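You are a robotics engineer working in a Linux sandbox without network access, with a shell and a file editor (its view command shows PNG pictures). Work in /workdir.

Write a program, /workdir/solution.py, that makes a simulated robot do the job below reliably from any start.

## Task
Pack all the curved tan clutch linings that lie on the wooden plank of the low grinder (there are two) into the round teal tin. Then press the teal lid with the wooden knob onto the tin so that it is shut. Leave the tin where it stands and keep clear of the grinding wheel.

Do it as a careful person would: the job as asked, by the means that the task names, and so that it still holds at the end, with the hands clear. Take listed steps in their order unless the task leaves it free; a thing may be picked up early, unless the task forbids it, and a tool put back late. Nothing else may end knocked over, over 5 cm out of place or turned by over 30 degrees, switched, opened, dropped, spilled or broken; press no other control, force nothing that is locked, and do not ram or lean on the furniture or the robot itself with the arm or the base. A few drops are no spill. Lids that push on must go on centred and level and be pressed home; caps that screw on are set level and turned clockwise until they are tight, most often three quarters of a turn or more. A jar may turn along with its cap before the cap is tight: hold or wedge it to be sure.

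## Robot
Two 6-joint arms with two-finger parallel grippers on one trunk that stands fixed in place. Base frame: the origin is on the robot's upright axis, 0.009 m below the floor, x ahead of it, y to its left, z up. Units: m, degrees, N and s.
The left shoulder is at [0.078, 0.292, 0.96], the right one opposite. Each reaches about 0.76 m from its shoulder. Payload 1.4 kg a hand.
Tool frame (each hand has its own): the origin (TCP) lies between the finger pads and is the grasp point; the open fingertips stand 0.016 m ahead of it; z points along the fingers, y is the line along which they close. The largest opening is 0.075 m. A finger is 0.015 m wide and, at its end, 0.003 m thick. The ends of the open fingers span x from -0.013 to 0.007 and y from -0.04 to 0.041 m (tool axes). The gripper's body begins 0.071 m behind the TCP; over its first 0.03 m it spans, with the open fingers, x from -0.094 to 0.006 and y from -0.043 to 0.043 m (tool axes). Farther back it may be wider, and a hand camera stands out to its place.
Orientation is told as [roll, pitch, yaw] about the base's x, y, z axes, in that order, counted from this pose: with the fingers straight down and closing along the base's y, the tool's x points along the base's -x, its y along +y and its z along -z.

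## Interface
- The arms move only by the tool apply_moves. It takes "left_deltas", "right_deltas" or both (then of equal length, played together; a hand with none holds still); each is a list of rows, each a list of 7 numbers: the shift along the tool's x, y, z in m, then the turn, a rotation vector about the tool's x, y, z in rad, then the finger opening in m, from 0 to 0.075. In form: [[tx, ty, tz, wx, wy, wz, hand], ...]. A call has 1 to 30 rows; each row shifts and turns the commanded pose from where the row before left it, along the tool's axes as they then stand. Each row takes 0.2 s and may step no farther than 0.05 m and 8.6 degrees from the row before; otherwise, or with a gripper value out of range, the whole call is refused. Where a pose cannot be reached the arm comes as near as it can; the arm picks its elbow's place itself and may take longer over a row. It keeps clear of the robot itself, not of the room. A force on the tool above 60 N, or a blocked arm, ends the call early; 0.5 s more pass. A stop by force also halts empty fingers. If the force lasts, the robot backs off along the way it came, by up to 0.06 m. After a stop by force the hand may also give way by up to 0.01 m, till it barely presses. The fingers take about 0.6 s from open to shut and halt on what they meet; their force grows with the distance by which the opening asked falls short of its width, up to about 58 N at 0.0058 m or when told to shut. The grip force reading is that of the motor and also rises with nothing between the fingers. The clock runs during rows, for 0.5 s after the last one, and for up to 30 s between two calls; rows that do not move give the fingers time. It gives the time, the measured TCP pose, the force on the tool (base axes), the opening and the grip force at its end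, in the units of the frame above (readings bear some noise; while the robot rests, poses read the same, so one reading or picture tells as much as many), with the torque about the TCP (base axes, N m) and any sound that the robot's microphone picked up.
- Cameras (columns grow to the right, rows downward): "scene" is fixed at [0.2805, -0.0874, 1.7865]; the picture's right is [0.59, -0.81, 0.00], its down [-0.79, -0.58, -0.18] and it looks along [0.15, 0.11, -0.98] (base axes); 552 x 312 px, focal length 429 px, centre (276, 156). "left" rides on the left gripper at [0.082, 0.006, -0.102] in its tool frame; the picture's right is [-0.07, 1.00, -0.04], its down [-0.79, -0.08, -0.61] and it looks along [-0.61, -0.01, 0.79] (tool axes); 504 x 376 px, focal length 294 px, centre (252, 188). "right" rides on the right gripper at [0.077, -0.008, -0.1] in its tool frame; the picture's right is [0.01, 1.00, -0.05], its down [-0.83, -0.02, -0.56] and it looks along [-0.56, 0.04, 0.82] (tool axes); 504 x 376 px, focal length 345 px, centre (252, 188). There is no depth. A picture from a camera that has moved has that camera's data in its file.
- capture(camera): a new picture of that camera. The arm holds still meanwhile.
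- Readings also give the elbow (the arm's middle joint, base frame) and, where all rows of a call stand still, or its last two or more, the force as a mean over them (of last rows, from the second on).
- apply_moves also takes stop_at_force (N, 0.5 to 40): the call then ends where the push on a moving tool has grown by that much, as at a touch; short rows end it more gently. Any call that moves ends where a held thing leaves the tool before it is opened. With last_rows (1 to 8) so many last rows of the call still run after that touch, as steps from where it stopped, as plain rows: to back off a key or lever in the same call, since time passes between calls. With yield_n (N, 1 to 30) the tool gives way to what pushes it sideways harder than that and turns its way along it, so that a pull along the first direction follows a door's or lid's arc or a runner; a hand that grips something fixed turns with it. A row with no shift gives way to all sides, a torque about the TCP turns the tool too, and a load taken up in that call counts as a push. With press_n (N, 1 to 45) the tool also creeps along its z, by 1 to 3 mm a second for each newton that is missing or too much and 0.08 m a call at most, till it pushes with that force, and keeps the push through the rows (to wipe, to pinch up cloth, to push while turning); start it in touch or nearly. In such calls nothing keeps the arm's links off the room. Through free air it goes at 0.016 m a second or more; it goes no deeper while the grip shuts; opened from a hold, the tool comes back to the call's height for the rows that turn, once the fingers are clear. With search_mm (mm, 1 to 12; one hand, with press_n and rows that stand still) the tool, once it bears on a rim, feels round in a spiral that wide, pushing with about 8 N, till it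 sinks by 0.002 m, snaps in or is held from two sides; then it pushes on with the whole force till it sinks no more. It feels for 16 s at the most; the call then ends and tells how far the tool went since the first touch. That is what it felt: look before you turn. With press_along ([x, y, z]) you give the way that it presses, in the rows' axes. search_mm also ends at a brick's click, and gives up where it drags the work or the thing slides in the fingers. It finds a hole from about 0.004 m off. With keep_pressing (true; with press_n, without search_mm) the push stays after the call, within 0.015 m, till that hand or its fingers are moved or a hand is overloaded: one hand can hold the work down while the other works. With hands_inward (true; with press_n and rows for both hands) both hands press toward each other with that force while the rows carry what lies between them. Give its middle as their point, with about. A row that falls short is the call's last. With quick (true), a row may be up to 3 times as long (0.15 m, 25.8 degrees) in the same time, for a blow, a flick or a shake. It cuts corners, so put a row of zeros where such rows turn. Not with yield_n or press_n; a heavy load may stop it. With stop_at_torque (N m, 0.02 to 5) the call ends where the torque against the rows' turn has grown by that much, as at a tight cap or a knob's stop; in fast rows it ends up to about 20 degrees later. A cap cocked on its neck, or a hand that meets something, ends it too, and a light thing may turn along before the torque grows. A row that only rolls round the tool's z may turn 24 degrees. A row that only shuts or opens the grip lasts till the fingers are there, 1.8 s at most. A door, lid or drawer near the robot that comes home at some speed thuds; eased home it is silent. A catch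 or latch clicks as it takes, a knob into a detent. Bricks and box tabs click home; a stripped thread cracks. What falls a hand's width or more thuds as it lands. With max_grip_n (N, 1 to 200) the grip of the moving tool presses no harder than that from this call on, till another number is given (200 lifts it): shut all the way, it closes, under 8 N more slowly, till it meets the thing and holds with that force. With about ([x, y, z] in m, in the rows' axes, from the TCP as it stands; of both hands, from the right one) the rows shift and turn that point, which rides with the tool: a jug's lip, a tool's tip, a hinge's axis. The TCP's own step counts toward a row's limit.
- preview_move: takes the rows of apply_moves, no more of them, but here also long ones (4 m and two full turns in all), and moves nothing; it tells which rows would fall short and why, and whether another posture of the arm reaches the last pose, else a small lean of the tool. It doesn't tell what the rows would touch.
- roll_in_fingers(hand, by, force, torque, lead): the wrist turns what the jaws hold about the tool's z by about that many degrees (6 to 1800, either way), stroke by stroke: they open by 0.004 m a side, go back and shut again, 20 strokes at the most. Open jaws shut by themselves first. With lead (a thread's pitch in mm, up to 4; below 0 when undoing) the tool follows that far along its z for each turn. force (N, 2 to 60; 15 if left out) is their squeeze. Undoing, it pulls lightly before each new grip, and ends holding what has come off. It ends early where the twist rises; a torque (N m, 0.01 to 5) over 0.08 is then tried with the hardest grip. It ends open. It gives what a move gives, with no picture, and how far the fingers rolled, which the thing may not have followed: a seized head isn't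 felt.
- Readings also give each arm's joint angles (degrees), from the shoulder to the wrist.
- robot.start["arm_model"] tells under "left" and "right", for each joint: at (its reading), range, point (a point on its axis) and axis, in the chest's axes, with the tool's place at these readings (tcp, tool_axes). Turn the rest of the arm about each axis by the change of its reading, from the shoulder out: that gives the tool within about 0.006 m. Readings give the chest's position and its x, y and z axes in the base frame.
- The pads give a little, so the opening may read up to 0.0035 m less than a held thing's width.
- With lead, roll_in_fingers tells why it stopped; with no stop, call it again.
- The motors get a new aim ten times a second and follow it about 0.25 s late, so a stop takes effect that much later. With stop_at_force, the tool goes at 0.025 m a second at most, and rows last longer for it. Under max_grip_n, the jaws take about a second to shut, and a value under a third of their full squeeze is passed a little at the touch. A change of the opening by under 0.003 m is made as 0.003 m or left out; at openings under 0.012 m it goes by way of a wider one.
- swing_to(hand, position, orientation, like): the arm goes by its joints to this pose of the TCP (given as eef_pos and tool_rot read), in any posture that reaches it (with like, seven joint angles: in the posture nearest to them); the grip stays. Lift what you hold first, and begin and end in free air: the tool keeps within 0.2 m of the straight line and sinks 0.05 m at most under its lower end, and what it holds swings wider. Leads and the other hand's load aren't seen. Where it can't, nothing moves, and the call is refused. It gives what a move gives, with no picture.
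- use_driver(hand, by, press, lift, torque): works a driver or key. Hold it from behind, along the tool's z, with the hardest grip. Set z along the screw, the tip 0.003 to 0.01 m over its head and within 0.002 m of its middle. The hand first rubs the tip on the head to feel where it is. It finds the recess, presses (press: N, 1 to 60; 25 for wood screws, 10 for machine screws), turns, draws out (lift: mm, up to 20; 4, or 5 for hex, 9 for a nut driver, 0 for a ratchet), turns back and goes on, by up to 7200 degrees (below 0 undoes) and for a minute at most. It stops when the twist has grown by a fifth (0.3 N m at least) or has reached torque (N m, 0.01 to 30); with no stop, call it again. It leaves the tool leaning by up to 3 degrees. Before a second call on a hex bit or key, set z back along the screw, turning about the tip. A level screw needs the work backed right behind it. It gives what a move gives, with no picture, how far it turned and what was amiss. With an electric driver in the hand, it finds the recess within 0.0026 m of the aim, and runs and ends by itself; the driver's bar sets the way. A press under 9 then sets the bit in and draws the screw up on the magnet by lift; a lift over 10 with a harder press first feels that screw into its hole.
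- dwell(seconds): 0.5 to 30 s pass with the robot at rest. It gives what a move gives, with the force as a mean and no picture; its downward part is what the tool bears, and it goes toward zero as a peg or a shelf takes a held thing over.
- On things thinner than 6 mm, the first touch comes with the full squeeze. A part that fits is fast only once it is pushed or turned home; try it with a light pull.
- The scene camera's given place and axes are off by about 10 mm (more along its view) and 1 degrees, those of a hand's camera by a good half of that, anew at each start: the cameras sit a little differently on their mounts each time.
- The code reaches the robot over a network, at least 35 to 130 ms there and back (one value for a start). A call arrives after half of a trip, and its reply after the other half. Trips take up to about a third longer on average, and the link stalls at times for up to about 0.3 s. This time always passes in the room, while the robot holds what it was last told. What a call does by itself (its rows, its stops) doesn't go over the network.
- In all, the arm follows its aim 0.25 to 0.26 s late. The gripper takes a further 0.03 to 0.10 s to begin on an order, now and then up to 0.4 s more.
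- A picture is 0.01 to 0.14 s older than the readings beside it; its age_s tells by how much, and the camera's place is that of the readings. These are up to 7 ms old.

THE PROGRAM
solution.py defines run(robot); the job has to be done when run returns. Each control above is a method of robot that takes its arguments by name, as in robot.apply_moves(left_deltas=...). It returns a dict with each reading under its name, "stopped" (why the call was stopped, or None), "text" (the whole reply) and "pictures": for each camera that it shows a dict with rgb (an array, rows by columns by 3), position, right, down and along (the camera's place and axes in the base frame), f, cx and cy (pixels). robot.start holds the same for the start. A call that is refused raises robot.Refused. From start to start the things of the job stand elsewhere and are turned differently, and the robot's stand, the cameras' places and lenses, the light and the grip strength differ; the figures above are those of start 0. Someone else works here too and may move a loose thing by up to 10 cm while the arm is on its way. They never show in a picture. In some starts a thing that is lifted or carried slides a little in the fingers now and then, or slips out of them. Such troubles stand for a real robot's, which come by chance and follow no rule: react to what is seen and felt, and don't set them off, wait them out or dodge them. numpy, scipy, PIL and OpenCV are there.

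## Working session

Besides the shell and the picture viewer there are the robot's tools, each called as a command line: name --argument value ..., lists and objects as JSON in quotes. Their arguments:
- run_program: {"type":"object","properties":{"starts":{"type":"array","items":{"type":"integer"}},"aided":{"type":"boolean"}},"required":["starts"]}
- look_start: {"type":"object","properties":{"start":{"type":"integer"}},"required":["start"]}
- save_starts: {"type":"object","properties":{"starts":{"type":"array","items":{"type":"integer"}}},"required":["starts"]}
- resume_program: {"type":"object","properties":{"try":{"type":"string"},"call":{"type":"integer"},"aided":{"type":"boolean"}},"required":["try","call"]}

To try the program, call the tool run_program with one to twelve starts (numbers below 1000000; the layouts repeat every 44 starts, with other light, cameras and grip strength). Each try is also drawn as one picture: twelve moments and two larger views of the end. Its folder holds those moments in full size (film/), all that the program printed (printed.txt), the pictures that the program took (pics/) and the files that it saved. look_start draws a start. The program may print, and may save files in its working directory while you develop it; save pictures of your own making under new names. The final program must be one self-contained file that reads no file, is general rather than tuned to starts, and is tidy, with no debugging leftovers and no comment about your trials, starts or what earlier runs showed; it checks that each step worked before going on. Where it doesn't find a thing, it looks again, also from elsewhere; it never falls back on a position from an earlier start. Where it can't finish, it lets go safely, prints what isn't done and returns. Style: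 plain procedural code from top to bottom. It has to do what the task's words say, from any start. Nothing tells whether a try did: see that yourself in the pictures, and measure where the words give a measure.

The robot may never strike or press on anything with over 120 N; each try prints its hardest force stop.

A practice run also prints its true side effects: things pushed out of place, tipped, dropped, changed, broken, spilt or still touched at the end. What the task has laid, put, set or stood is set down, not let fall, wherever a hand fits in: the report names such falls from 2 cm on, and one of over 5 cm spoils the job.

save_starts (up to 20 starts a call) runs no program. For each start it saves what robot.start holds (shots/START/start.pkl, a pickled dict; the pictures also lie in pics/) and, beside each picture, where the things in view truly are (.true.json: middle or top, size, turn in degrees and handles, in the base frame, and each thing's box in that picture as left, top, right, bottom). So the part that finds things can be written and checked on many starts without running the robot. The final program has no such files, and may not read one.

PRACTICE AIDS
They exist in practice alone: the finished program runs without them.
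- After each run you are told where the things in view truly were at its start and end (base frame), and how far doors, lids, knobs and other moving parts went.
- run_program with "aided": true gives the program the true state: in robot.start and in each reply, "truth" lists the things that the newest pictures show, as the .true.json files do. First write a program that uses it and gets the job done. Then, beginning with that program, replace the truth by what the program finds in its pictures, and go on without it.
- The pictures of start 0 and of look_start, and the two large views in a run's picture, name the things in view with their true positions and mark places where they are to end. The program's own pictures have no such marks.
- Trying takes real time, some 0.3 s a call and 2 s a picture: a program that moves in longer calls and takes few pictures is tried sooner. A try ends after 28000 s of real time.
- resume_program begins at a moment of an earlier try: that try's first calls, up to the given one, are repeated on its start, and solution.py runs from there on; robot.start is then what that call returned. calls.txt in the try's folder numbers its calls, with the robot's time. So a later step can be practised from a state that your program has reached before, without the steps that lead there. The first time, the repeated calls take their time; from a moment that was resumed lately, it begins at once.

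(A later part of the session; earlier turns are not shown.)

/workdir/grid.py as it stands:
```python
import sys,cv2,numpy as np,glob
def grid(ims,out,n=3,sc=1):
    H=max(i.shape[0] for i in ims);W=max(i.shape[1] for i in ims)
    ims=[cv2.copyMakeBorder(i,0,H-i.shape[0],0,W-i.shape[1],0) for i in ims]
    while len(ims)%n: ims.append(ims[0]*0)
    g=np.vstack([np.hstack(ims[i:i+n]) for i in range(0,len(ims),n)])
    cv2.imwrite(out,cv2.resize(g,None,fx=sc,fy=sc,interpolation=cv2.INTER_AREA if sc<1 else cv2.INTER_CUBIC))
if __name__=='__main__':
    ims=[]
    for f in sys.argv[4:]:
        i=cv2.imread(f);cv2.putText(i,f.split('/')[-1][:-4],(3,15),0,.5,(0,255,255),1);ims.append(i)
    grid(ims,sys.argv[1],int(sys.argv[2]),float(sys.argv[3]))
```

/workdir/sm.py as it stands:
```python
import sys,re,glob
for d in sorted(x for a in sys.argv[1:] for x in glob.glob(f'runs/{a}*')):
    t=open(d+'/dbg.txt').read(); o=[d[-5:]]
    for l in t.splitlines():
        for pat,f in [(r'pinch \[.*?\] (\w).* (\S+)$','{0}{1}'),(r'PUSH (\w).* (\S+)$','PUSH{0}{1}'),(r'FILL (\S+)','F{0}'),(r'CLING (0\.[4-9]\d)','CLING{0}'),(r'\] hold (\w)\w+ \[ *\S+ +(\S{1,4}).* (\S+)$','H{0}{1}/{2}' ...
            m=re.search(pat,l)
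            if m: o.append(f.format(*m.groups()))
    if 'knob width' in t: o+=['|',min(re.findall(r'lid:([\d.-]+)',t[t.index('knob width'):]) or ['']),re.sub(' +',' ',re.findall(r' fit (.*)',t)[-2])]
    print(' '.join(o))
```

run_program --starts '[22002,22008,22012,22014,22015,22016,22020,22021,22022,22023,22024,22026]'

```text
start 22002: the program ran to its end; ended at 177 s after 93 calls; force stops 0; side effects: none; picture: runs/059_start22002/film.png
truly, at the start (base frame, m): clutch lining middle [0.483, -0.01, 0.557], turned -168.0 degrees; packing tin middle [0.473, 0.089, 0.575], turned -87.0 degrees; clutch lining middle [0.412, 0.041, 0.557], turned -73.0 degrees; low grinder wheel middle [0.644, -0.178, 0.675], turned to -0.0 degrees (shut 0.0, open 360.0); low grinder switch middle [0.603, -0.221, 0.587], turned to -12.0 degrees (shut -12.0, open 12.0); lid middle [0.581, 0.135, 0.572], turned -87.0 degrees
truly, at the end (base frame, m): packing tin middle [0.473, 0.089, 0.575], turned -87.0 degrees; low grinder wheel middle [0.644, -0.178, 0.675], turned to -0.0 degrees (shut 0.0, open 360.0); lid middle [0.473, 0.089, 0.608], turned -88.0 degrees; low grinder switch middle [0.603, -0.221, 0.587], turned to -12.0 degrees (shut -12.0, open 12.0); fan rotor middle [0.154, -0.408, 0.535], turned to 0.0 degrees (shut 0.0, open 360.0)
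truly, parts that move: low grinder wheel turns from 0 (shut) to 360 (open) degrees: -0 at the start, -0 to -0 on the way, -0 at the end; low grinder switch turns from -12 (shut) to 12 (open) degrees: -12 at the start, -12 to -12 on the way, -12 at the end; fan rotor turns from 0 (shut) to 360 (open) degrees: 0 at the start, 0 to 0 on the way, 0 at the end
Both linings are in the tin and its lid is pressed home.

start 22008: the program ran to its end; ended at 222 s after 110 calls; force stops 0; side effects: none; picture: runs/059_start22008/film.png
truly, at the start (base frame, m): clutch lining middle [0.513, -0.029, 0.552], turned 147.0 degrees; packing tin middle [0.497, 0.064, 0.571], turned -84.0 degrees; clutch lining middle [0.442, 0.008, 0.552], turned -48.0 degrees; low grinder wheel middle [0.681, -0.194, 0.671], turned to -0.0 degrees (shut 0.0, open 360.0); low grinder switch middle [0.641, -0.239, 0.583], turned to -12.0 degrees (shut -12.0, open 12.0); lid middle [0.602, 0.116, 0.568], turned -84.0 degrees
truly, at the end (base frame, m): clutch lining middle [0.505, 0.065, 0.561], turned 164.0 degrees; packing tin middle [0.497, 0.065, 0.571], turned -83.0 degrees; fan rotor middle [0.203, -0.448, 0.531], turned to 0.0 degrees (shut 0.0, open 360.0); lid middle [0.497, 0.065, 0.604], turned -85.0 degrees; low grinder wheel middle [0.681, -0.194, 0.671], turned to -0.0 degrees (shut 0.0, open 360.0); low grinder switch middle [0.641, -0.239, 0.583], turned to -12.0 degrees (shut -12.0, open 12.0)
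truly, parts that move: low grinder wheel turns from 0 (shut) to 360 (open) degrees: -0 at the start, -0 to -0 on the way, -0 at the end; low grinder switch turns from -12 (shut) to 12 (open) degrees: -12 at the start, -12 to -12 on the way, -12 at the end; fan rotor turns from 0 (shut) to 360 (open) degrees: 0 at the start, 0 to 0 on the way, 0 at the end
Both linings are in the tin and its lid is pressed home.

start 22012: the program ran to its end; ended at 184 s after 91 calls; force stops 0; side effects: none; picture: runs/059_start22012/film.png
truly, at the start (base frame, m): clutch lining middle [0.528, -0.103, 0.561], turned -31.0 degrees; packing tin middle [0.512, 0.006, 0.579], turned -89.0 degrees; clutch lining middle [0.444, -0.037, 0.561], turned -74.0 degrees; low grinder wheel middle [0.672, -0.267, 0.679], turned to -0.0 degrees (shut 0.0, open 360.0); lid middle [0.621, 0.048, 0.576], turned -89.0 degrees
truly, at the end (base frame, m): packing tin middle [0.511, 0.006, 0.579], turned -89.0 degrees; low grinder wheel middle [0.672, -0.267, 0.679], turned to -0.0 degrees (shut 0.0, open 360.0); low grinder switch middle [0.629, -0.309, 0.592], turned to -12.0 degrees (shut -12.0, open 12.0); fan rotor middle [0.174, -0.478, 0.54], turned to 0.0 degrees (shut 0.0, open 360.0); lid middle [0.511, 0.006, 0.612], turned -90.0 degrees
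truly, parts that move: low grinder wheel turns from 0 (shut) to 360 (open) degrees: -0 at the start, -0 to -0 on the way, -0 at the end; fan rotor turns from 0 (shut) to 360 (open) degrees: 0 at the start, 0 to 0 on the way, 0 at the end; low grinder switch turns from -12 (shut) to 12 (open) degrees: -12 at the start, -12 to -12 on the way, -12 at the end
Both linings are in the tin and its lid is pressed home.

start 22014: the program ran to its end; ended at 177 s after 90 calls; force stops 0; side effects: none; picture: runs/059_start22014/film.png
truly, at the start (base frame, m): clutch lining middle [0.476, -0.035, 0.555], turned 8.0 degrees; packing tin middle [0.461, 0.067, 0.574], turned -84.0 degrees; clutch lining middle [0.414, 0.009, 0.555], turned -51.0 degrees; lid middle [0.566, 0.119, 0.571], turned -84.0 degrees; low grinder wheel middle [0.646, -0.19, 0.674], turned to -0.0 degrees (shut 0.0, open 360.0)
truly, at the end (base frame, m): packing tin middle [0.461, 0.067, 0.574], turned -84.0 degrees; lid middle [0.461, 0.067, 0.607], turned -84.0 degrees; low grinder wheel middle [0.646, -0.19, 0.674], turned to -0.0 degrees (shut 0.0, open 360.0); low grinder switch middle [0.607, -0.236, 0.586], turned to -12.0 degrees (shut -12.0, open 12.0); fan rotor middle [0.169, -0.446, 0.534], turned to 0.0 degrees (shut 0.0, open 360.0)
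truly, parts that move: low grinder wheel turns from 0 (shut) to 360 (open) degrees: -0 at the start, -0 to -0 on the way, -0 at the end; low grinder switch turns from -12 (shut) to 12 (open) degrees: -12 at the start, -12 to -12 on the way, -12 at the end; fan rotor turns from 0 (shut) to 360 (open) degrees: 0 at the start, 0 to 0 on the way, 0 at the end
Both linings are in the tin and its lid is pressed home.

start 22015: the program ran to its end; ended at 186 s after 97 calls; force stops 0; side effects: none; picture: runs/059_start22015/film.png
truly, at the start (base frame, m): clutch lining middle [0.535, -0.034, 0.559], turned -2.0 degrees; packing tin middle [0.51, 0.069, 0.578], turned -83.0 degrees; clutch lining middle [0.446, 0.02, 0.559], turned -70.0 degrees; low grinder wheel middle [0.697, -0.187, 0.678], turned to -0.0 degrees (shut 0.0, open 360.0); low grinder switch middle [0.658, -0.233, 0.59], turned to -12.0 degrees (shut -12.0, open 12.0); lid middle [0.615, 0.121, 0.575], turned -83.0 degrees
truly, at the end (base frame, m): packing tin middle [0.512, 0.068, 0.578], turned -83.0 degrees; fan rotor middle [0.222, -0.446, 0.538], turned to 0.0 degrees (shut 0.0, open 360.0); lid middle [0.512, 0.068, 0.611], turned -84.0 degrees; low grinder wheel middle [0.697, -0.187, 0.678], turned to -0.0 degrees (shut 0.0, open 360.0); low grinder switch middle [0.658, -0.233, 0.59], turned to -12.0 degrees (shut -12.0, open 12.0)
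truly, parts that move: low grinder wheel turns from 0 (shut) to 360 (open) degrees: -0 at the start, -0 to -0 on the way, -0 at the end; low grinder switch turns from -12 (shut) to 12 (open) degrees: -12 at the start, -12 to -12 on the way, -12 at the end; fan rotor turns from 0 (shut) to 360 (open) degrees: 0 at the start, 0 to 0 on the way, 0 at the end
Both linings are in the tin and its lid is pressed home.

start 22016: the program ran to its end; ended at 186 s after 86 calls; force stops 0; side effects: none; picture: runs/059_start22016/film.png
truly, at the start (base frame, m): clutch lining middle [0.551, -0.071, 0.565], turned 164.0 degrees; packing tin middle [0.541, 0.03, 0.584], turned -90.0 degrees; clutch lining middle [0.479, -0.01, 0.565], turned -70.0 degrees; low grinder wheel middle [0.698, -0.246, 0.684], turned to -0.0 degrees (shut 0.0, open 360.0); low grinder switch middle [0.654, -0.287, 0.596], turned to -12.0 degrees (shut -12.0, open 12.0); lid middle [0.651, 0.07, 0.581], turned -90.0 degrees
truly, at the end (base frame, m): packing tin middle [0.54, 0.03, 0.584], turned -90.0 degrees; fan rotor middle [0.197, -0.449, 0.544], turned to 0.0 degrees (shut 0.0, open 360.0); low grinder wheel middle [0.698, -0.246, 0.684], turned to -0.0 degrees (shut 0.0, open 360.0); low grinder switch middle [0.654, -0.287, 0.596], turned to -12.0 degrees (shut -12.0, open 12.0); lid middle [0.54, 0.03, 0.617], turned -91.0 degrees
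truly, parts that move: low grinder wheel turns from 0 (shut) to 360 (open) degrees: -0 at the start, -0 to -0 on the way, -0 at the end; low grinder switch turns from -12 (shut) to 12 (open) degrees: -12 at the start, -12 to -12 on the way, -12 at the end; fan rotor turns from 0 (shut) to 360 (open) degrees: 0 at the start, 0 to 0 on the way, 0 at the end
Both linings are in the tin and its lid is pressed home.

start 22020: the program ran to its end; ended at 243 s after 130 calls; force stops 0; side effects: none; picture: runs/059_start22020/film.png
truly, at the start (base frame, m): clutch lining middle [0.576, -0.1, 0.564], turned 74.0 degrees; packing tin middle [0.553, 0.002, 0.583], turned -89.0 degrees; clutch lining middle [0.486, -0.033, 0.564], turned -72.0 degrees; lid middle [0.662, 0.044, 0.579], turned -89.0 degrees; low grinder wheel middle [0.716, -0.27, 0.683], turned to -0.0 degrees (shut 0.0, open 360.0)
truly, at the end (base frame, m): packing tin middle [0.552, 0.004, 0.583], turned -89.0 degrees; fan rotor middle [0.218, -0.484, 0.543], turned to 0.0 degrees (shut 0.0, open 360.0); low grinder wheel middle [0.716, -0.27, 0.683], turned to -0.0 degrees (shut 0.0, open 360.0); low grinder switch middle [0.672, -0.312, 0.595], turned to -12.0 degrees (shut -12.0, open 12.0)
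truly, parts that move: low grinder wheel turns from 0 (shut) to 360 (open) degrees: -0 at the start, -0 to -0 on the way, -0 at the end; fan rotor turns from 0 (shut) to 360 (open) degrees: 0 at the start, 0 to 0 on the way, 0 at the end; low grinder switch turns from -12 (shut) to 12 (open) degrees: -12 at the start, -12 to -12 on the way, -12 at the end
Both linings are in the tin and its lid is pressed home.

start 22021: the program ran to its end; ended at 191 s after 93 calls; force stops 0; side effects: none; picture: runs/059_start22021/film.png
truly, at the start (base frame, m): clutch lining middle [0.58, -0.097, 0.549], turned -154.0 degrees; packing tin middle [0.536, -0.017, 0.567], turned -90.0 degrees; clutch lining middle [0.475, -0.065, 0.549], turned -70.0 degrees; low grinder wheel middle [0.693, -0.292, 0.667], turned to -0.0 degrees (shut 0.0, open 360.0); lid middle [0.645, 0.024, 0.564], turned -90.0 degrees; low grinder switch middle [0.65, -0.333, 0.58], turned to -12.0 degrees (shut -12.0, open 12.0)
truly, at the end (base frame, m): packing tin middle [0.535, -0.017, 0.567], turned -90.0 degrees; low grinder wheel middle [0.693, -0.292, 0.667], turned to -0.0 degrees (shut 0.0, open 360.0); low grinder switch middle [0.65, -0.333, 0.58], turned to -12.0 degrees (shut -12.0, open 12.0); lid middle [0.535, -0.017, 0.6], turned -89.0 degrees; fan rotor middle [0.193, -0.498, 0.528], turned to 0.0 degrees (shut 0.0, open 360.0)
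truly, parts that move: low grinder wheel turns from 0 (shut) to 360 (open) degrees: -0 at the start, -0 to -0 on the way, -0 at the end; low grinder switch turns from -12 (shut) to 12 (open) degrees: -12 at the start, -12 to -12 on the way, -12 at the end; fan rotor turns from 0 (shut) to 360 (open) degrees: 0 at the start, 0 to 0 on the way, 0 at the end
Both linings are in the tin and its lid is pressed home.

start 22022: the program ran to its end; ended at 223 s after 111 calls; force stops 0; side effects: none; picture: runs/059_start22022/film.png
truly, at the start (base frame, m): clutch lining middle [0.552, -0.123, 0.555], turned 81.0 degrees; packing tin middle [0.536, -0.016, 0.573], turned -91.0 degrees; clutch lining middle [0.473, -0.064, 0.555], turned -76.0 degrees; lid middle [0.646, 0.022, 0.57], turned -91.0 degrees; low grinder wheel middle [0.687, -0.294, 0.673], turned to -0.0 degrees (shut 0.0, open 360.0)
truly, at the end (base frame, m): packing tin middle [0.537, -0.017, 0.573], turned -91.0 degrees; low grinder wheel middle [0.687, -0.294, 0.673], turned to -0.0 degrees (shut 0.0, open 360.0); low grinder switch middle [0.643, -0.334, 0.585], turned to -12.0 degrees (shut -12.0, open 12.0); lid middle [0.537, -0.017, 0.606], turned -91.0 degrees; fan rotor middle [0.182, -0.488, 0.533], turned to 0.0 degrees (shut 0.0, open 360.0)
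truly, parts that move: low grinder wheel turns from 0 (shut) to 360 (open) degrees: -0 at the start, -0 to -0 on the way, -0 at the end; fan rotor turns from 0 (shut) to 360 (open) degrees: 0 at the start, 0 to 0 on the way, 0 at the end; low grinder switch turns from -12 (shut) to 12 (open) degrees: -12 at the start, -12 to -12 on the way, -12 at the end
Both linings are in the tin and its lid is pressed home.

start 22023: the program ran to its end; ended at 221 s after 108 calls; force stops 0; side effects: none; picture: runs/059_start22023/film.png
truly, at the start (base frame, m): clutch lining middle [0.503, -0.111, 0.557], turned -46.0 degrees; packing tin middle [0.49, -0.018, 0.576], turned -92.0 degrees; clutch lining middle [0.426, -0.071, 0.557], turned -82.0 degrees; low grinder wheel middle [0.638, -0.299, 0.676], turned to -0.0 degrees (shut 0.0, open 360.0); lid middle [0.601, 0.019, 0.573], turned -92.0 degrees; low grinder switch middle [0.592, -0.338, 0.588], turned to -12.0 degrees (shut -12.0, open 12.0)
truly, at the end (base frame, m): packing tin middle [0.49, -0.018, 0.576], turned -92.0 degrees; low grinder wheel middle [0.638, -0.299, 0.676], turned to -0.0 degrees (shut 0.0, open 360.0); low grinder switch middle [0.592, -0.338, 0.588], turned to -12.0 degrees (shut -12.0, open 12.0); lid middle [0.49, -0.018, 0.609], turned -93.0 degrees
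truly, parts that move: low grinder wheel turns from 0 (shut) to 360 (open) degrees: -0 at the start, -0 to -0 on the way, -0 at the end; low grinder switch turns from -12 (shut) to 12 (open) degrees: -12 at the start, -12 to -12 on the way, -12 at the end; fan rotor turns from 0 (shut) to 360 (open) degrees: 0 at the start, 0 to 0 on the way, 0 at the end
Both linings are in the tin and its lid is pressed home.

start 22024: the program ran to its end; ended at 188 s after 96 calls; force stops 0; side effects: none; picture: runs/059_start22024/film.png
truly, at the start (base frame, m): clutch lining middle [0.56, -0.033, 0.562], turned -128.0 degrees; packing tin middle [0.544, 0.062, 0.581], turned -87.0 degrees; clutch lining middle [0.492, 0.002, 0.562], turned -67.0 degrees; low grinder wheel middle [0.713, -0.206, 0.681], turned to -0.0 degrees (shut 0.0, open 360.0); lid middle [0.652, 0.107, 0.578], turned -87.0 degrees
truly, at the end (base frame, m): packing tin middle [0.543, 0.062, 0.581], turned -87.0 degrees; fan rotor middle [0.222, -0.433, 0.541], turned to 0.0 degrees (shut 0.0, open 360.0); lid middle [0.543, 0.062, 0.614], turned -87.0 degrees; low grinder wheel middle [0.713, -0.206, 0.681], turned to -0.0 degrees (shut 0.0, open 360.0); low grinder switch middle [0.671, -0.249, 0.593], turned to -12.0 degrees (shut -12.0, open 12.0)
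truly, parts that move: low grinder wheel turns from 0 (shut) to 360 (open) degrees: -0 at the start, -0 to -0 on the way, -0 at the end; fan rotor turns from 0 (shut) to 360 (open) degrees: 0 at the start, 0 to 0 on the way, 0 at the end; low grinder switch turns from -12 (shut) to 12 (open) degrees: -12 at the start, -12 to -12 on the way, -12 at the end
Both linings are in the tin and its lid is pressed home.

start 22026: the program ran to its end; ended at 185 s after 95 calls; force stops 0; side effects: none; picture: runs/059_start22026/film.png
truly, at the start (base frame, m): clutch lining middle [0.533, -0.104, 0.566], turned 37.0 degrees; packing tin middle [0.545, -0.008, 0.585], turned -95.0 degrees; clutch lining middle [0.479, -0.051, 0.566], turned -77.0 degrees; low grinder wheel middle [0.676, -0.297, 0.685], turned to -0.0 degrees (shut 0.0, open 360.0); low grinder switch middle [0.629, -0.333, 0.597], turned to -12.0 degrees (shut -12.0, open 12.0); lid middle [0.658, 0.022, 0.582], turned -95.0 degrees
truly, at the end (base frame, m): packing tin middle [0.545, -0.007, 0.585], turned -95.0 degrees; low grinder wheel middle [0.676, -0.297, 0.685], turned to -0.0 degrees (shut 0.0, open 360.0); low grinder switch middle [0.629, -0.333, 0.597], turned to -12.0 degrees (shut -12.0, open 12.0); lid middle [0.545, -0.007, 0.618], turned -96.0 degrees
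truly, parts that move: low grinder wheel turns from 0 (shut) to 360 (open) degrees: -0 at the start, -0 to -0 on the way, -0 at the end; low grinder switch turns from -12 (shut) to 12 (open) degrees: -12 at the start, -12 to -12 on the way, -12 at the end; fan rotor turns from 0 (shut) to 360 (open) degrees: 0 at the start, 0 to 0 on the way, 0 at the end
Both linings are in the tin and its lid is pressed home.
```

```bash
cd /workdir && python3 sm.py 059; ls runs/059_start22008/film | tr '\n' ' '; cat intin.py
```

```text
22002 r0.95 F0.23 r1.09 F0.33 Hl0.49/1.86 S snap | 0.62 [ 1.2 0.8 -9.9] tilt [-0.3 0.5]
22008 l0.97 F0.24 r0.41 BLK l0.45 F0.29 Hl0.77/1.50 S snap | 0.67 [-0.2 -0.4 -9.3] tilt [0.6 0.9]
22012 r0.88 F0.23 r0.76 F0.29 Hl0.89/1.39 S snap | 0.61 [ 0.4 -0.1 -11.9] tilt [0. 0.6]
22014 r0.72 F0.23 r1.12 F0.45 Hl0.51/1.85 S snap | 0.53 [ 0.3 1.8 -10.2] tilt [0.1 0.5]
22015 l0.77 F0.23 r1.00 F0.39 Hl0.73/1.58 S snap | 0.67 [ 1. 2.1 -11.5] tilt [-0.2 -0.6]
22016 r0.68 F0.22 r1.06 F0.26 Hl0.95/1.30 S snap | 0.64 [ 0.3 0.7 -11.8] tilt [ 0.5 -1.1]
22020 r0.85 F0.23 r-1.42 PUSHr0.32 r-0.70 PUSHr0.84 r0.61 F0.32 Hl0.94/1.16 S snap | 0.61 [ 1. 1.1 -9.3] tilt [ 0. -0.5]
22021 r0.82 F0.23 r0.38 F0.41 Hl0.93/1.11 S snap | 0.77 [ 0.7 0.3 -11.6] tilt [ 0.3 -0.2]
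22022 r0.91 F0.24 r-1.83 PUSHr0.49 r0.21 F0.35 Hl0.97/1.11 S snap | 0.47 [ -0.1 -0. -11.4] tilt [ 0.1 -0.7]
22023 r0.79 F0.22 r-0.02 PUSHr0.82 r0.44 F0.34 Hl0.88/1.38 S snap | 0.62 [ 0.6 0.3 -12.3] tilt [ 0. -0.3]
22024 r0.89 F0.21 r0.22 F0.27 Hl0.93/1.38 S snap | 0.72 [ -0.4 -0.3 -10.9] tilt [ 0.4 -0.3]
22026 r0.92 F0.22 r0.81 F0.27 Hl0.98/1.16 S snap | 0.59 [ 0.3 0.6 -9.7] tilt [ 0.2 -0. ]
00_0s.png 01_11s.png 02_42s.png 03_53s.png 04_71s.png 05_94s.png 06_108s.png 07_137s.png 08_153s.png 09_174s.png 10_205s.png 11_222s.png import sys,glob,json,cv2,numpy as np
from grid import grid
run=sys.argv[1]; tins=np.array(sys.argv[2].replace(';',' ').split(),float).reshape(-1,3)/1000
ims=[]
for d,t in zip(sorted(glob.glob(f'runs/{run}_*')),tins):
    best=None
    for f in sorted(glob.glob(d+'/pics/*t.json')):
        j=json.load(open(f)); v=t-j['position']; r=np.linalg.norm(v); p=np.array([v@j['right'],v@j['down']])/(v@j['along'])
        if -v[2]/r>0.88 and 0.15<r<0.25 and p[1]<-0.12:
            im=cv2.imread(f[:-4]+'png'); c=p*j['f']+[j['cx'],j['cy']]; s=int(j['f']*0.15/r)
            best=cv2.resize(cv2.getRectSubPix(im,(s,s),tuple(map(float,c))),(200,200)); cv2.putText(best,d[-5:]+' '+f.split('/')[-1][:3],(2,12),0,.4,(0,255,255),1)
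    ims.append(best if best is not None else np.zeros((200,200,3),np.uint8))
grid(ims,'intin.png',6,1)
```

View /workdir/runs/059_start22008/film.png

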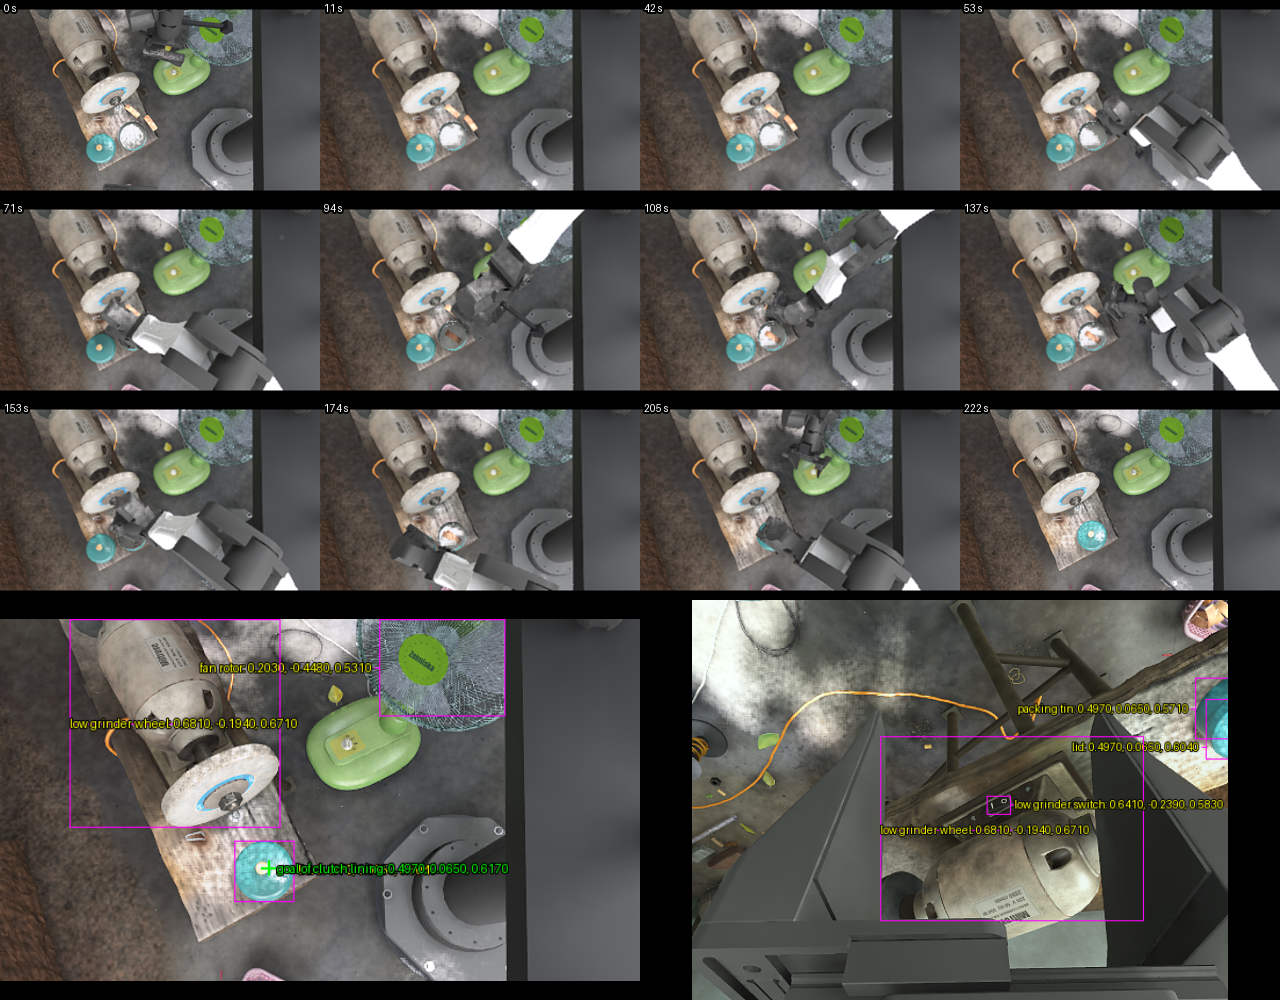

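```bash
cd /workdir && grep -B14 -A6 BLOCKED runs/059_start22008/dbg.txt | cut -c1-200; cat src/p4.py src/p9.py
```

```text
[39 t=83] route 1 1 enough 2.0 got 6.1 ends 10.0 6.1
[41 t=88] look right ['tin'] hand shift [-0.2  0.2  0.1] tin:0.59/64/0.29 rim:0.74/39/0.24
[41 t=88] route 1 1 enough 2.0 got 4.4 ends 6.1 4.4
[43 t=94] look right ['grinder', 'lid', 'tin'] hand shift [ 0.1 -0.6 -1. ] grinder:1.00/30/0.16 tin:0.78/56/0.35 lid:1.00/54/0.19 rim:0.78/40/0.43
[43 t=94] lining [-0.0536 -0.0334  0.3525] 0.69
[43 t=94] pinch [-0.0536 -0.0334  0.3525] right 0.032 [ 0.3204  1.0726  0.1379 -0.0021 -0.0001] 0.41
[44 t=99] route 1 1 enough 2.0 got 4.4 ends 4.4 6.1
[46 t=103] look right [] hand shift [0. 0. 0.]
[46 t=103] route 1 1 enough 2.0 got 2.8 ends 6.0 2.8
[48 t=104] look right [] hand shift [0. 0. 0.]
[48 t=104] route 1 5 enough 2.0 got 2.7 ends 2.7 0.8
[50 t=107] look right [] hand shift [0. 0. 0.]
[50 t=107] close look 0.35 of 0.46 off 5.3 odd 0.5
[50 t=107]   glide [ -2.2  -4.3 -16.5] 0.8
[51 t=108] BLOCKED [-10.1  -4.6 -12.5]
[51 t=108] route 7 1 enough 2.0 got 2.9 ends 0.2 6.7
[55 t=118] look right ['lid', 'tin'] hand shift [-1.8  0.5 -2.2] tin:0.57/35/0.31 lid:0.90/26/0.20
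[55 t=118] route 1 1 enough 2.0 got 5.0 ends 5.7 5.0
[57 t=121] look right ['lid', 'tin'] hand shift [-0.7 -1.3 -0.6] tin:0.65/26/0.39 lid:0.90/36/0.21
[57 t=121] lining [-0.053  -0.0357  0.3312] 0.72
[57 t=121] pinch [-0.053  -0.0357  0.3312] left 0.046 [ 0.4534  1.2055  0.1125 -0.0014  0.0002] 0.45
# ---------------------------------------------------------------- packing the linings

PINCH = np.array([-0.001, 0, 0.008])  # where the fingertips meet a lining, in the tool frame
ABOVE = frame(0.012 * UP)
BRINK = 0.012  # a lining with a foot this near the plank's edge may tip over it


def pinch_pose(grasp, width):
    """Tool poses in a lining's frame for grasps: heading, pitch, roll, and shift along and across the lining."""
    heading, pitch, roll, lengthwise, across = grasp.T[:5]
    turned = downward(heading, pitch, roll)
    tips = xyz([0.006, 0.006, -0.007, -0.007], np.array([1, -1, 1, -1]) * (width / 2 + 0.002), 0.016)
    return pin(turned, PINCH, xyz(lengthwise, across, 0.002 - carry(turned, tips - PINCH)[..., 2].min(-1)))


def squared(spot, grasp):
    """The spot that a lining takes as the closing fingers turn and centre it."""
    heading, _, _, lengthwise, across = grasp.T[:5]
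    old, turn = spot[..., 2], np.arctan(np.tan(heading))
    return spot + polar(lengthwise, old, turn) + polar(across, old + np.pi / 2, 0) - polar(lengthwise, old + turn, 0)


def brink(spot):
    """How far a lining's outer foot is beyond the plank's edge."""
    return overhang(carry(spot_pose(spot), arch([-1, 1], 0))).max(-1)


def pinch_score(w, arm, spot, grasps, width, ignore=("other arm",)):
    """Up to 1.3 for a roomy, square and level grasp.

    Near the plank's edge it must also be steep and must not move the lining outward.
    """
    poses = lining_pose(w, spot) @ pinch_pose(grasps, width)
    q, strain = joints_for(w, arm, np.array([poses, ABOVE @ poses]))
    askew, rolled = np.sin(grasps[:, 0]) ** 2, np.square(grasps[:, 2] * (width + 0.02) / 0.016)
    after = squared(spot, grasps)
    risk_now, risk_after = ((1 + brink(each) / BRINK).clip(0) for each in (spot, after))
    outward = (0.3 + (overhang(after) - overhang(spot)) / 0.004).clip(0)
    return (np.minimum(room(w, arm, q, width, ignore).min(0), 1.3) - strain[0] - askew * (0.6 + 2.5 * askew)
            - rolled * (0.2 + rolled) - np.square(grasps[:, [1, 3, 4]] / [3.2, 0.025, 0.01]).sum(1)
            - risk_after ** 2 - np.minimum(risk_now, 1) * (outward ** 2 + 0.4 * grasps[:, 1] ** 2))


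def first_guesses(w, arm, spot, roll):
    """Random grasps of a lining, as far as possible within the arm's reach."""
    grasps = scatter(4000, [-np.pi, -0.5, -roll, -0.008, 0], [np.pi, 1.4, roll, 0.008, 0])
    strain = joints_for(w, arm, lining_pose(w, spot) @ pinch_pose(grasps, 0))[1]
    return grasps[np.argsort(strain > 0.7, kind="stable")[:700]]


def best_of(plans):
    """The best plan; an arm counts for less after each miss."""
    return max(plans, key=lambda plan: plan.quality - 0.25 * plan.arm.misses)


def plan_pinch(w, arm, spot, width):
    """The best grasp of a lining with this arm and opening."""
    grasp, quality = search(lambda grasps: pinch_score(w, arm, spot, grasps, width),
                            first_guesses(w, arm, spot, 0.2), [0.1, 0.1, 0.06, 0.003, 0.001], 6)
    return Record(arm=arm, spot=spot, width=width, poses=pinch_pose(grasp[None], width), quality=quality, grasp=grasp)


def plan_slide(w, arm, spot, side):
    """The short way to one side, in a lining's frame, after which this arm can best pinch it."""
    def ways(c):
        return polar(c[..., 5], side * np.pi / 2 + 0.4 * np.tanh(c[..., 6]), 0)
    def score(c):
        spots = spot + carry(frame(turn=spot * UP), ways(c))
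        gaps = distances(w, carry(lining_pose(w, spots), arch([-1, 0, 1], 0)))
        astray = np.max([brink(spots), -gaps["tin"].min(1), -gaps["lid"].min(1)], 0) + 0.016
        across = 0.003 - box(carry(pinch_pose(c, 0.034), hand_balls(arm, 0.034)[:, :3]), *LINING_BOX).min(1)
        ease = pinch_score(w, arm, spots, c, 0.034, ["other arm", "lining"])
        return np.minimum(ease, 0.9) - 150 * (astray.clip(0) + across.clip(0)) - 4 * abs(c[:, 5] - 0.015)
    options = np.hstack([first_guesses(w, arm, spot, 0.2), scatter(700, [0.015, -1], [0.04, 1])])
    best, quality = search(score, options, [0.1, 0.1, 0.06, 0.003, 0, 0.006, 0.6], 8, 0.75)
    return Record(arm=arm, way=ways(best), quality=quality)


def push_poses(grasp, way):
    """Poses of the shut fingers that slide a lining along a way: beside it, halfway, at the end, and drawn back."""
    ahead, over = np.sign(way * Y), frame(0.004 * UP) @ pinch_pose(grasp, 0)
    finger = subdivide(FINGER_OUTLINE - OPEN / 2 * Y, [8, 20, 1, 4, 30])
    points = carry(over, np.vstack([finger, finger * [1, -1, 1]]))
    low = points[..., 2] < LINING_HEIGHT - points[..., 0] ** 2 / (2 * LINING_RADIUS)
    front = np.where(low, points @ ahead, -1).max(-1)
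    touch = frame(along(-front - LINING_WIDTH / 2, ahead)) @ over
    shifts = (-0.006 * ahead, way / 2, way, way - 0.006 * ahead + 0.012 * UP)
    return np.array([frame(shift) @ touch for shift in shifts])


def plan_push(w, arm, spot, slide):
    """How this arm best makes a slide. Its quality is that of the pinch afterwards, less any lack of room."""
    def score(grasps):
        poses = push_poses(grasps, slide.way)
        q, strain = joints_for(w, arm, lining_pose(w, spot) @ np.array([ABOVE @ poses[0], *poses]))
        clear = np.interp(room(w, arm, q, 0, ["other arm", "lining"]).min(0), [-20, 0.2, 0.7, 1.3], [-80, -1, -0.2, 0])
        lengthwise, across, _ = carry(poses[0], 0.016 * UP)[:, 0].T
        return clear - strain.max(0) - 8 * (abs(across) - 0.018) - (lengthwise / 0.027) ** 4
    grasp, quality = search(score, first_guesses(w, arm, spot, 0.7), [0.15, 0.1, 0.1, 0.004, 0], 8, 0.75)
    return Record(arm=arm, spot=spot, width=0, poses=push_poses(grasp, slide.way), quality=slide.quality + quality,
                  outcome=spot + carry(frame(turn=spot * UP), slide.way)[0])


def best_push(w, spot):
    slides = [best_of(plan_slide(w, arm, spot, side) for arm in w.arms) for side in (-1, 1)]
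    return best_of(plan_push(w, arm, spot, slide) for arm in w.arms for slide in slides)


def reach_lining(w, plan):
    """Bring the fingertips down beside a lining in stages, unless a look on the way shows that it is gone."""
    arm = plan.arm
    rest(w, arm.other)
    for ample in (6, 2.5, 0):
        stop = ABOVE @ lining_pose(w, plan.spot) @ plan.poses[0]
        if ample:
            stop = forward(arm, escape(w, arm, stop, plan.width, ample)[-1])
        if not (travel(w, arm, stop, plan.width) and sight_lining(w, look(w, arm), plan.spot)):
            return False
    return glide(w, arm, lining_pose(w, plan.spot) @ plan.poses[0], 0.0015, 0.009)


def push_lining(w, plan):
    if reach_lining(w, plan):
        poses = lining_pose(w, plan.spot) @ plan.poses[1:]
        plan.spot[:] = plan.outcome
        follow(w, plan.arm, inverse(plan.arm, poses[:2])[0])
        peek(w, plan.arm)  # DEV
        follow(w, plan.arm, inverse(plan.arm, poses[2:])[0])


def draw_in(w, arm):
    """Move the open fingers a little towards the plank's middle, so that the outer one meets the lining first."""
    here = tool_pose(w, arm)
    across = unit(here[:3, 1] * [1, 1, 0])
    inward = across * np.sign(across @ (carry(thing_pose(w, "grinder"), PLANK_END)[0] - here[:3, 3]))
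    for pose in frame(along([0.006, 0.004, 0.002], inward)) @ here:
        if room(w, arm, inverse(arm, pose)[0], ignore=["lining", "tin", "plank"]) > 0.6:
            glide(w, arm, pose, 0.0015)
            break


def holds(arm):
    return arm.grip == 0 and 0.002 < arm.width < 0.036


def pick_lining(w, plan):
    arm = plan.arm
    if not reach_lining(w, plan):
        return False
    after = squared(plan.spot, plan.grasp)
    arm.held = inv(tool_pose(w, arm)) @ lining_pose(w, after)
    if max(brink(plan.spot), brink(after)) > -BRINK:
        draw_in(w, arm)
    peek(w, arm)  # DEV
    set_fingers(w, arm, 0, max_grip_n=12)
    debug(f"width {arm.width}")  # DEV
    if not holds(arm):
        set_fingers(w, arm, plan.width)
        return False
    back = arch(np.linspace(-0.95, 0.95, 7)[:, None], [-0.8, 0.8], 0.002).reshape(-1, 3)
    if arm.width < LINING_WIDTH / 2:  # it has rolled onto one of its sides
        x, y, z = back.T
        back = np.vstack([xyz(x, side * (z - z.max()), y + LINING_WIDTH / 2) for side in (-1, 1)])
    arm.source = tool_pose(w, arm)
    arm.load = np.column_stack([carry(arm.held, back), np.full(len(back), 0.002)])
    w.linings = [spot for spot in w.linings if spot is not plan.spot]
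    peek(w, arm)  # DEV
    return True


def let_go(w, arm):
    arm.load, arm.lift = NO_LOAD, 0
    set_fingers(w, arm, max(arm.width, 0.02) + 0.012)


def clings(w, arm):
    """Whether the lining that was let go still shows on one of the open fingers."""
    view = look(w, arm)
    shifts = RANDOM.normal(size=(1000, 3)) * [0.002, 0.001, 0.002] + along(RANDOM.choice([-0.006, 0.006], 1000), Y)
    turns = RANDOM.normal(size=(1000, 3)) * 0.06
    evidence, share = lining_evidence(view, inv(arm.mount) @ frame(shifts) @ arm.held @ frame(turn=turns))
    debug(f"CLING {(evidence / (share + 0.15)).max():.2f}")  # DEV
    return (evidence / (share + 0.15)).max() > 0.5


def lay_in_tin(w, arm, floor):
    """Lower the held lining until it is at the given height in the tin. Tells whether it was let go there."""
    lining, balls = arm.load[:, :3], np.vstack([hand_balls(arm, 0.032), arm.load])
    balls = balls[balls[:, 3] < 0.005]
    def poses(c):
        return pin(downward(*c.T[:3]), lining.mean(0), place_of(w, "tin") + c[..., 3:])
    def score(c):
        q, strain = joints_for(w, arm, poses(c))
        points = carry(poses(c), balls[:, :3]) - place_of(w, "tin")
        wall = cylinder(-norm(points[..., :2], axis=-1), points[..., 2], -TIN_RADIUS, -1, TIN_HEIGHT) - balls[:, 3]
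        clear = np.min([wall.min(1) / 0.007, room(w, arm, q, 0.032, ["tin"]),
                        room(w, arm, joints_for(w, arm, raised @ poses(c))[0], 0.032)], 0)
        return (np.minimum(clear, 1.5) + 80 * wall[:, -len(lining):].min(1) - strain - 60 * c[:, 5]
                - 300 * np.maximum(floor - points[..., 2].min(1), 0) - 0.05 * norm(q - arm.q, axis=1))
    raised = frame((TIN_HEIGHT + 0.014 - floor) * UP)
    for aside in (0, 0, 0.008, -0.008):
        options = scatter(2000, [-2.5, -0.3, -0.3, 0, 0, 0.015], [2.5, 0.9, 0.3, 0, 0, 0.035])
        best, quality = search(score, options, [0.15, 0.1, 0.1, 0.003, 0.003, 0.003])
        debug(f"lay {best} {quality:.2f}")  # DEV
        best[3:] += polar(aside, best[0], 0)
        tin = place_of(w, "tin")
        if not (holds(arm) and quality > 0 and travel(w, arm, raised @ poses(best))):
            continue
        if "tin" not in look(w, arm).found or norm(place_of(w, "tin") - tin) > 0.01:
            continue
        laid = glide(w, arm, raised @ poses(best), 0.003) and glide(w, arm, poses(best), 0.003) and holds(arm)
        if laid:
            peek(w, arm)  # DEV
            let_go(w, arm)
        glide(w, arm, raised @ poses(best), 0.01)
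        loosen(w, "tin", 0.001 if laid else 0.005)
        if laid:
            for depth in (floor - 0.002, floor + 0.002):
                if clings(w, arm):
                    glide(w, arm, frame(-depth * UP) @ poses(best), 0.01)
                    glide(w, arm, raised @ poses(best), 0.01)
                else:
                    break
            return True
    put_back(w, arm)
    return False


def put_back(w, arm):
    """Set down what the hand still holds where it was picked up."""
    if holds(arm):
        travel(w, arm, frame(0.002 * UP) @ arm.source)
    let_go(w, arm)


def tin_fill(w, arm):
    """Look into the tin: the share of its floor that is covered by something warmer in colour than its metal."""
    floor = polar(np.sqrt(np.linspace(0.02, 1, 20))[:, None] * 0.042, np.arange(40) * np.pi / 20, 0.008).reshape(-1, 3)
    eyes = []
    for _ in range(3):
        rest(w, arm.other)
        travel(w, arm, viewpoint(w, arm, place_of(w, "tin") + floor[-40::5], 1.3, 0.2, ["tin"], eyes), OPEN)
        view = look(w, arm)
        eyes.append(camera_pose(view, w.x)[:3, 3])
        if "tin" in view.found:
            points = carry(inv(camera_pose(view, w.x)), place_of(w, "tin") + floor)
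            warmth = np.log(sample(view.rgb, project(view, points)) + 8) @ [1, 0, -1]
            debug(f"FILL {np.mean(warmth > np.nanpercentile(warmth, 30) + 0.25):.2f}")  # DEV
            return np.mean(warmth > np.nanpercentile(warmth, 30) + 0.25)
        look_around(w, ["tin"])
    raise Stuck("the tin was lost from sight")


def pack_linings(w, views):
    """Pinch the linings one by one and lay them in the tin; one that is hemmed in is first pushed into the open."""
    fill = 0.05
    for _ in range(10):
        look_for_linings(w, views, 2 - w.packed)
        if not w.linings:
            raise Stuck("a lining was not found")
        pinches = [best_of(plan_pinch(w, arm, spot, width) for arm in w.arms for width in (0.032, 0.046))
                   for spot in w.linings]
        pinch = max(pinches, key=lambda plan: min(plan.quality, 0.5) + norm(plan.spot[:2]))
        debug(f"pinch {pinch.spot} {pinch.arm.hand} {pinch.width} {pinch.grasp} {pinch.quality:.2f}")  # DEV
        push = best_push(w, pinch.spot) if pinch.quality < 0.2 else pinch
        if push.quality > pinch.quality + 0.4:
            debug(f"PUSH {push.arm.hand} {push.outcome} [] {push.quality:.2f}")  # DEV
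            push_lining(w, push)
        elif pinch.quality < -0.5:
            raise Stuck("a lining cannot be reached without touching the wheel")
        elif pick_lining(w, pinch):
            w.heard = ""
            laid = lay_in_tin(w, pinch.arm, 0.007 + 0.006 * w.packed)
            seen = tin_fill(w, pinch.arm)
            if seen > fill + 0.04 or laid and "thud" not in w.heard:
                w.packed, fill = w.packed + 1, seen
                pinch.arm.misses = pinch.arm.other.misses = 0
        else:
            pinch.arm.misses += 1
        if w.packed == 2:
            return
        views = []
    raise Stuck("a lining could not be picked up")


# ---------------------------------------------------------------- the job

def begin(robot):
    left, right = (read_arm(robot.start, hand) for hand in ("left", "right"))
    left.other, right.other = right, left
    lowest = min(robot.start["left_eef_pos"][2], robot.start["right_eef_pos"][2])
    return Record(robot=robot, arms=[left, right], things={}, linings=[], packed=0, heard="",
                  x=np.zeros(0), cov=np.zeros((0, 0)), safe_height=lowest - 0.08)


def run(robot):
    w = begin(robot)
    try:
        pack_linings(w, survey(w))
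        shut_tin(w)
        print("Both linings are in the tin and its lid is pressed home.")
    except (Stuck, robot.Refused) as trouble:
        print(f"Not done: {trouble}. {w.packed} of 2 linings are packed and the tin is not shut.")
    for arm in w.arms:
        with suppress(robot.Refused):
            if holds(arm):
                put_back(w, arm)
            rest(w, arm)
```

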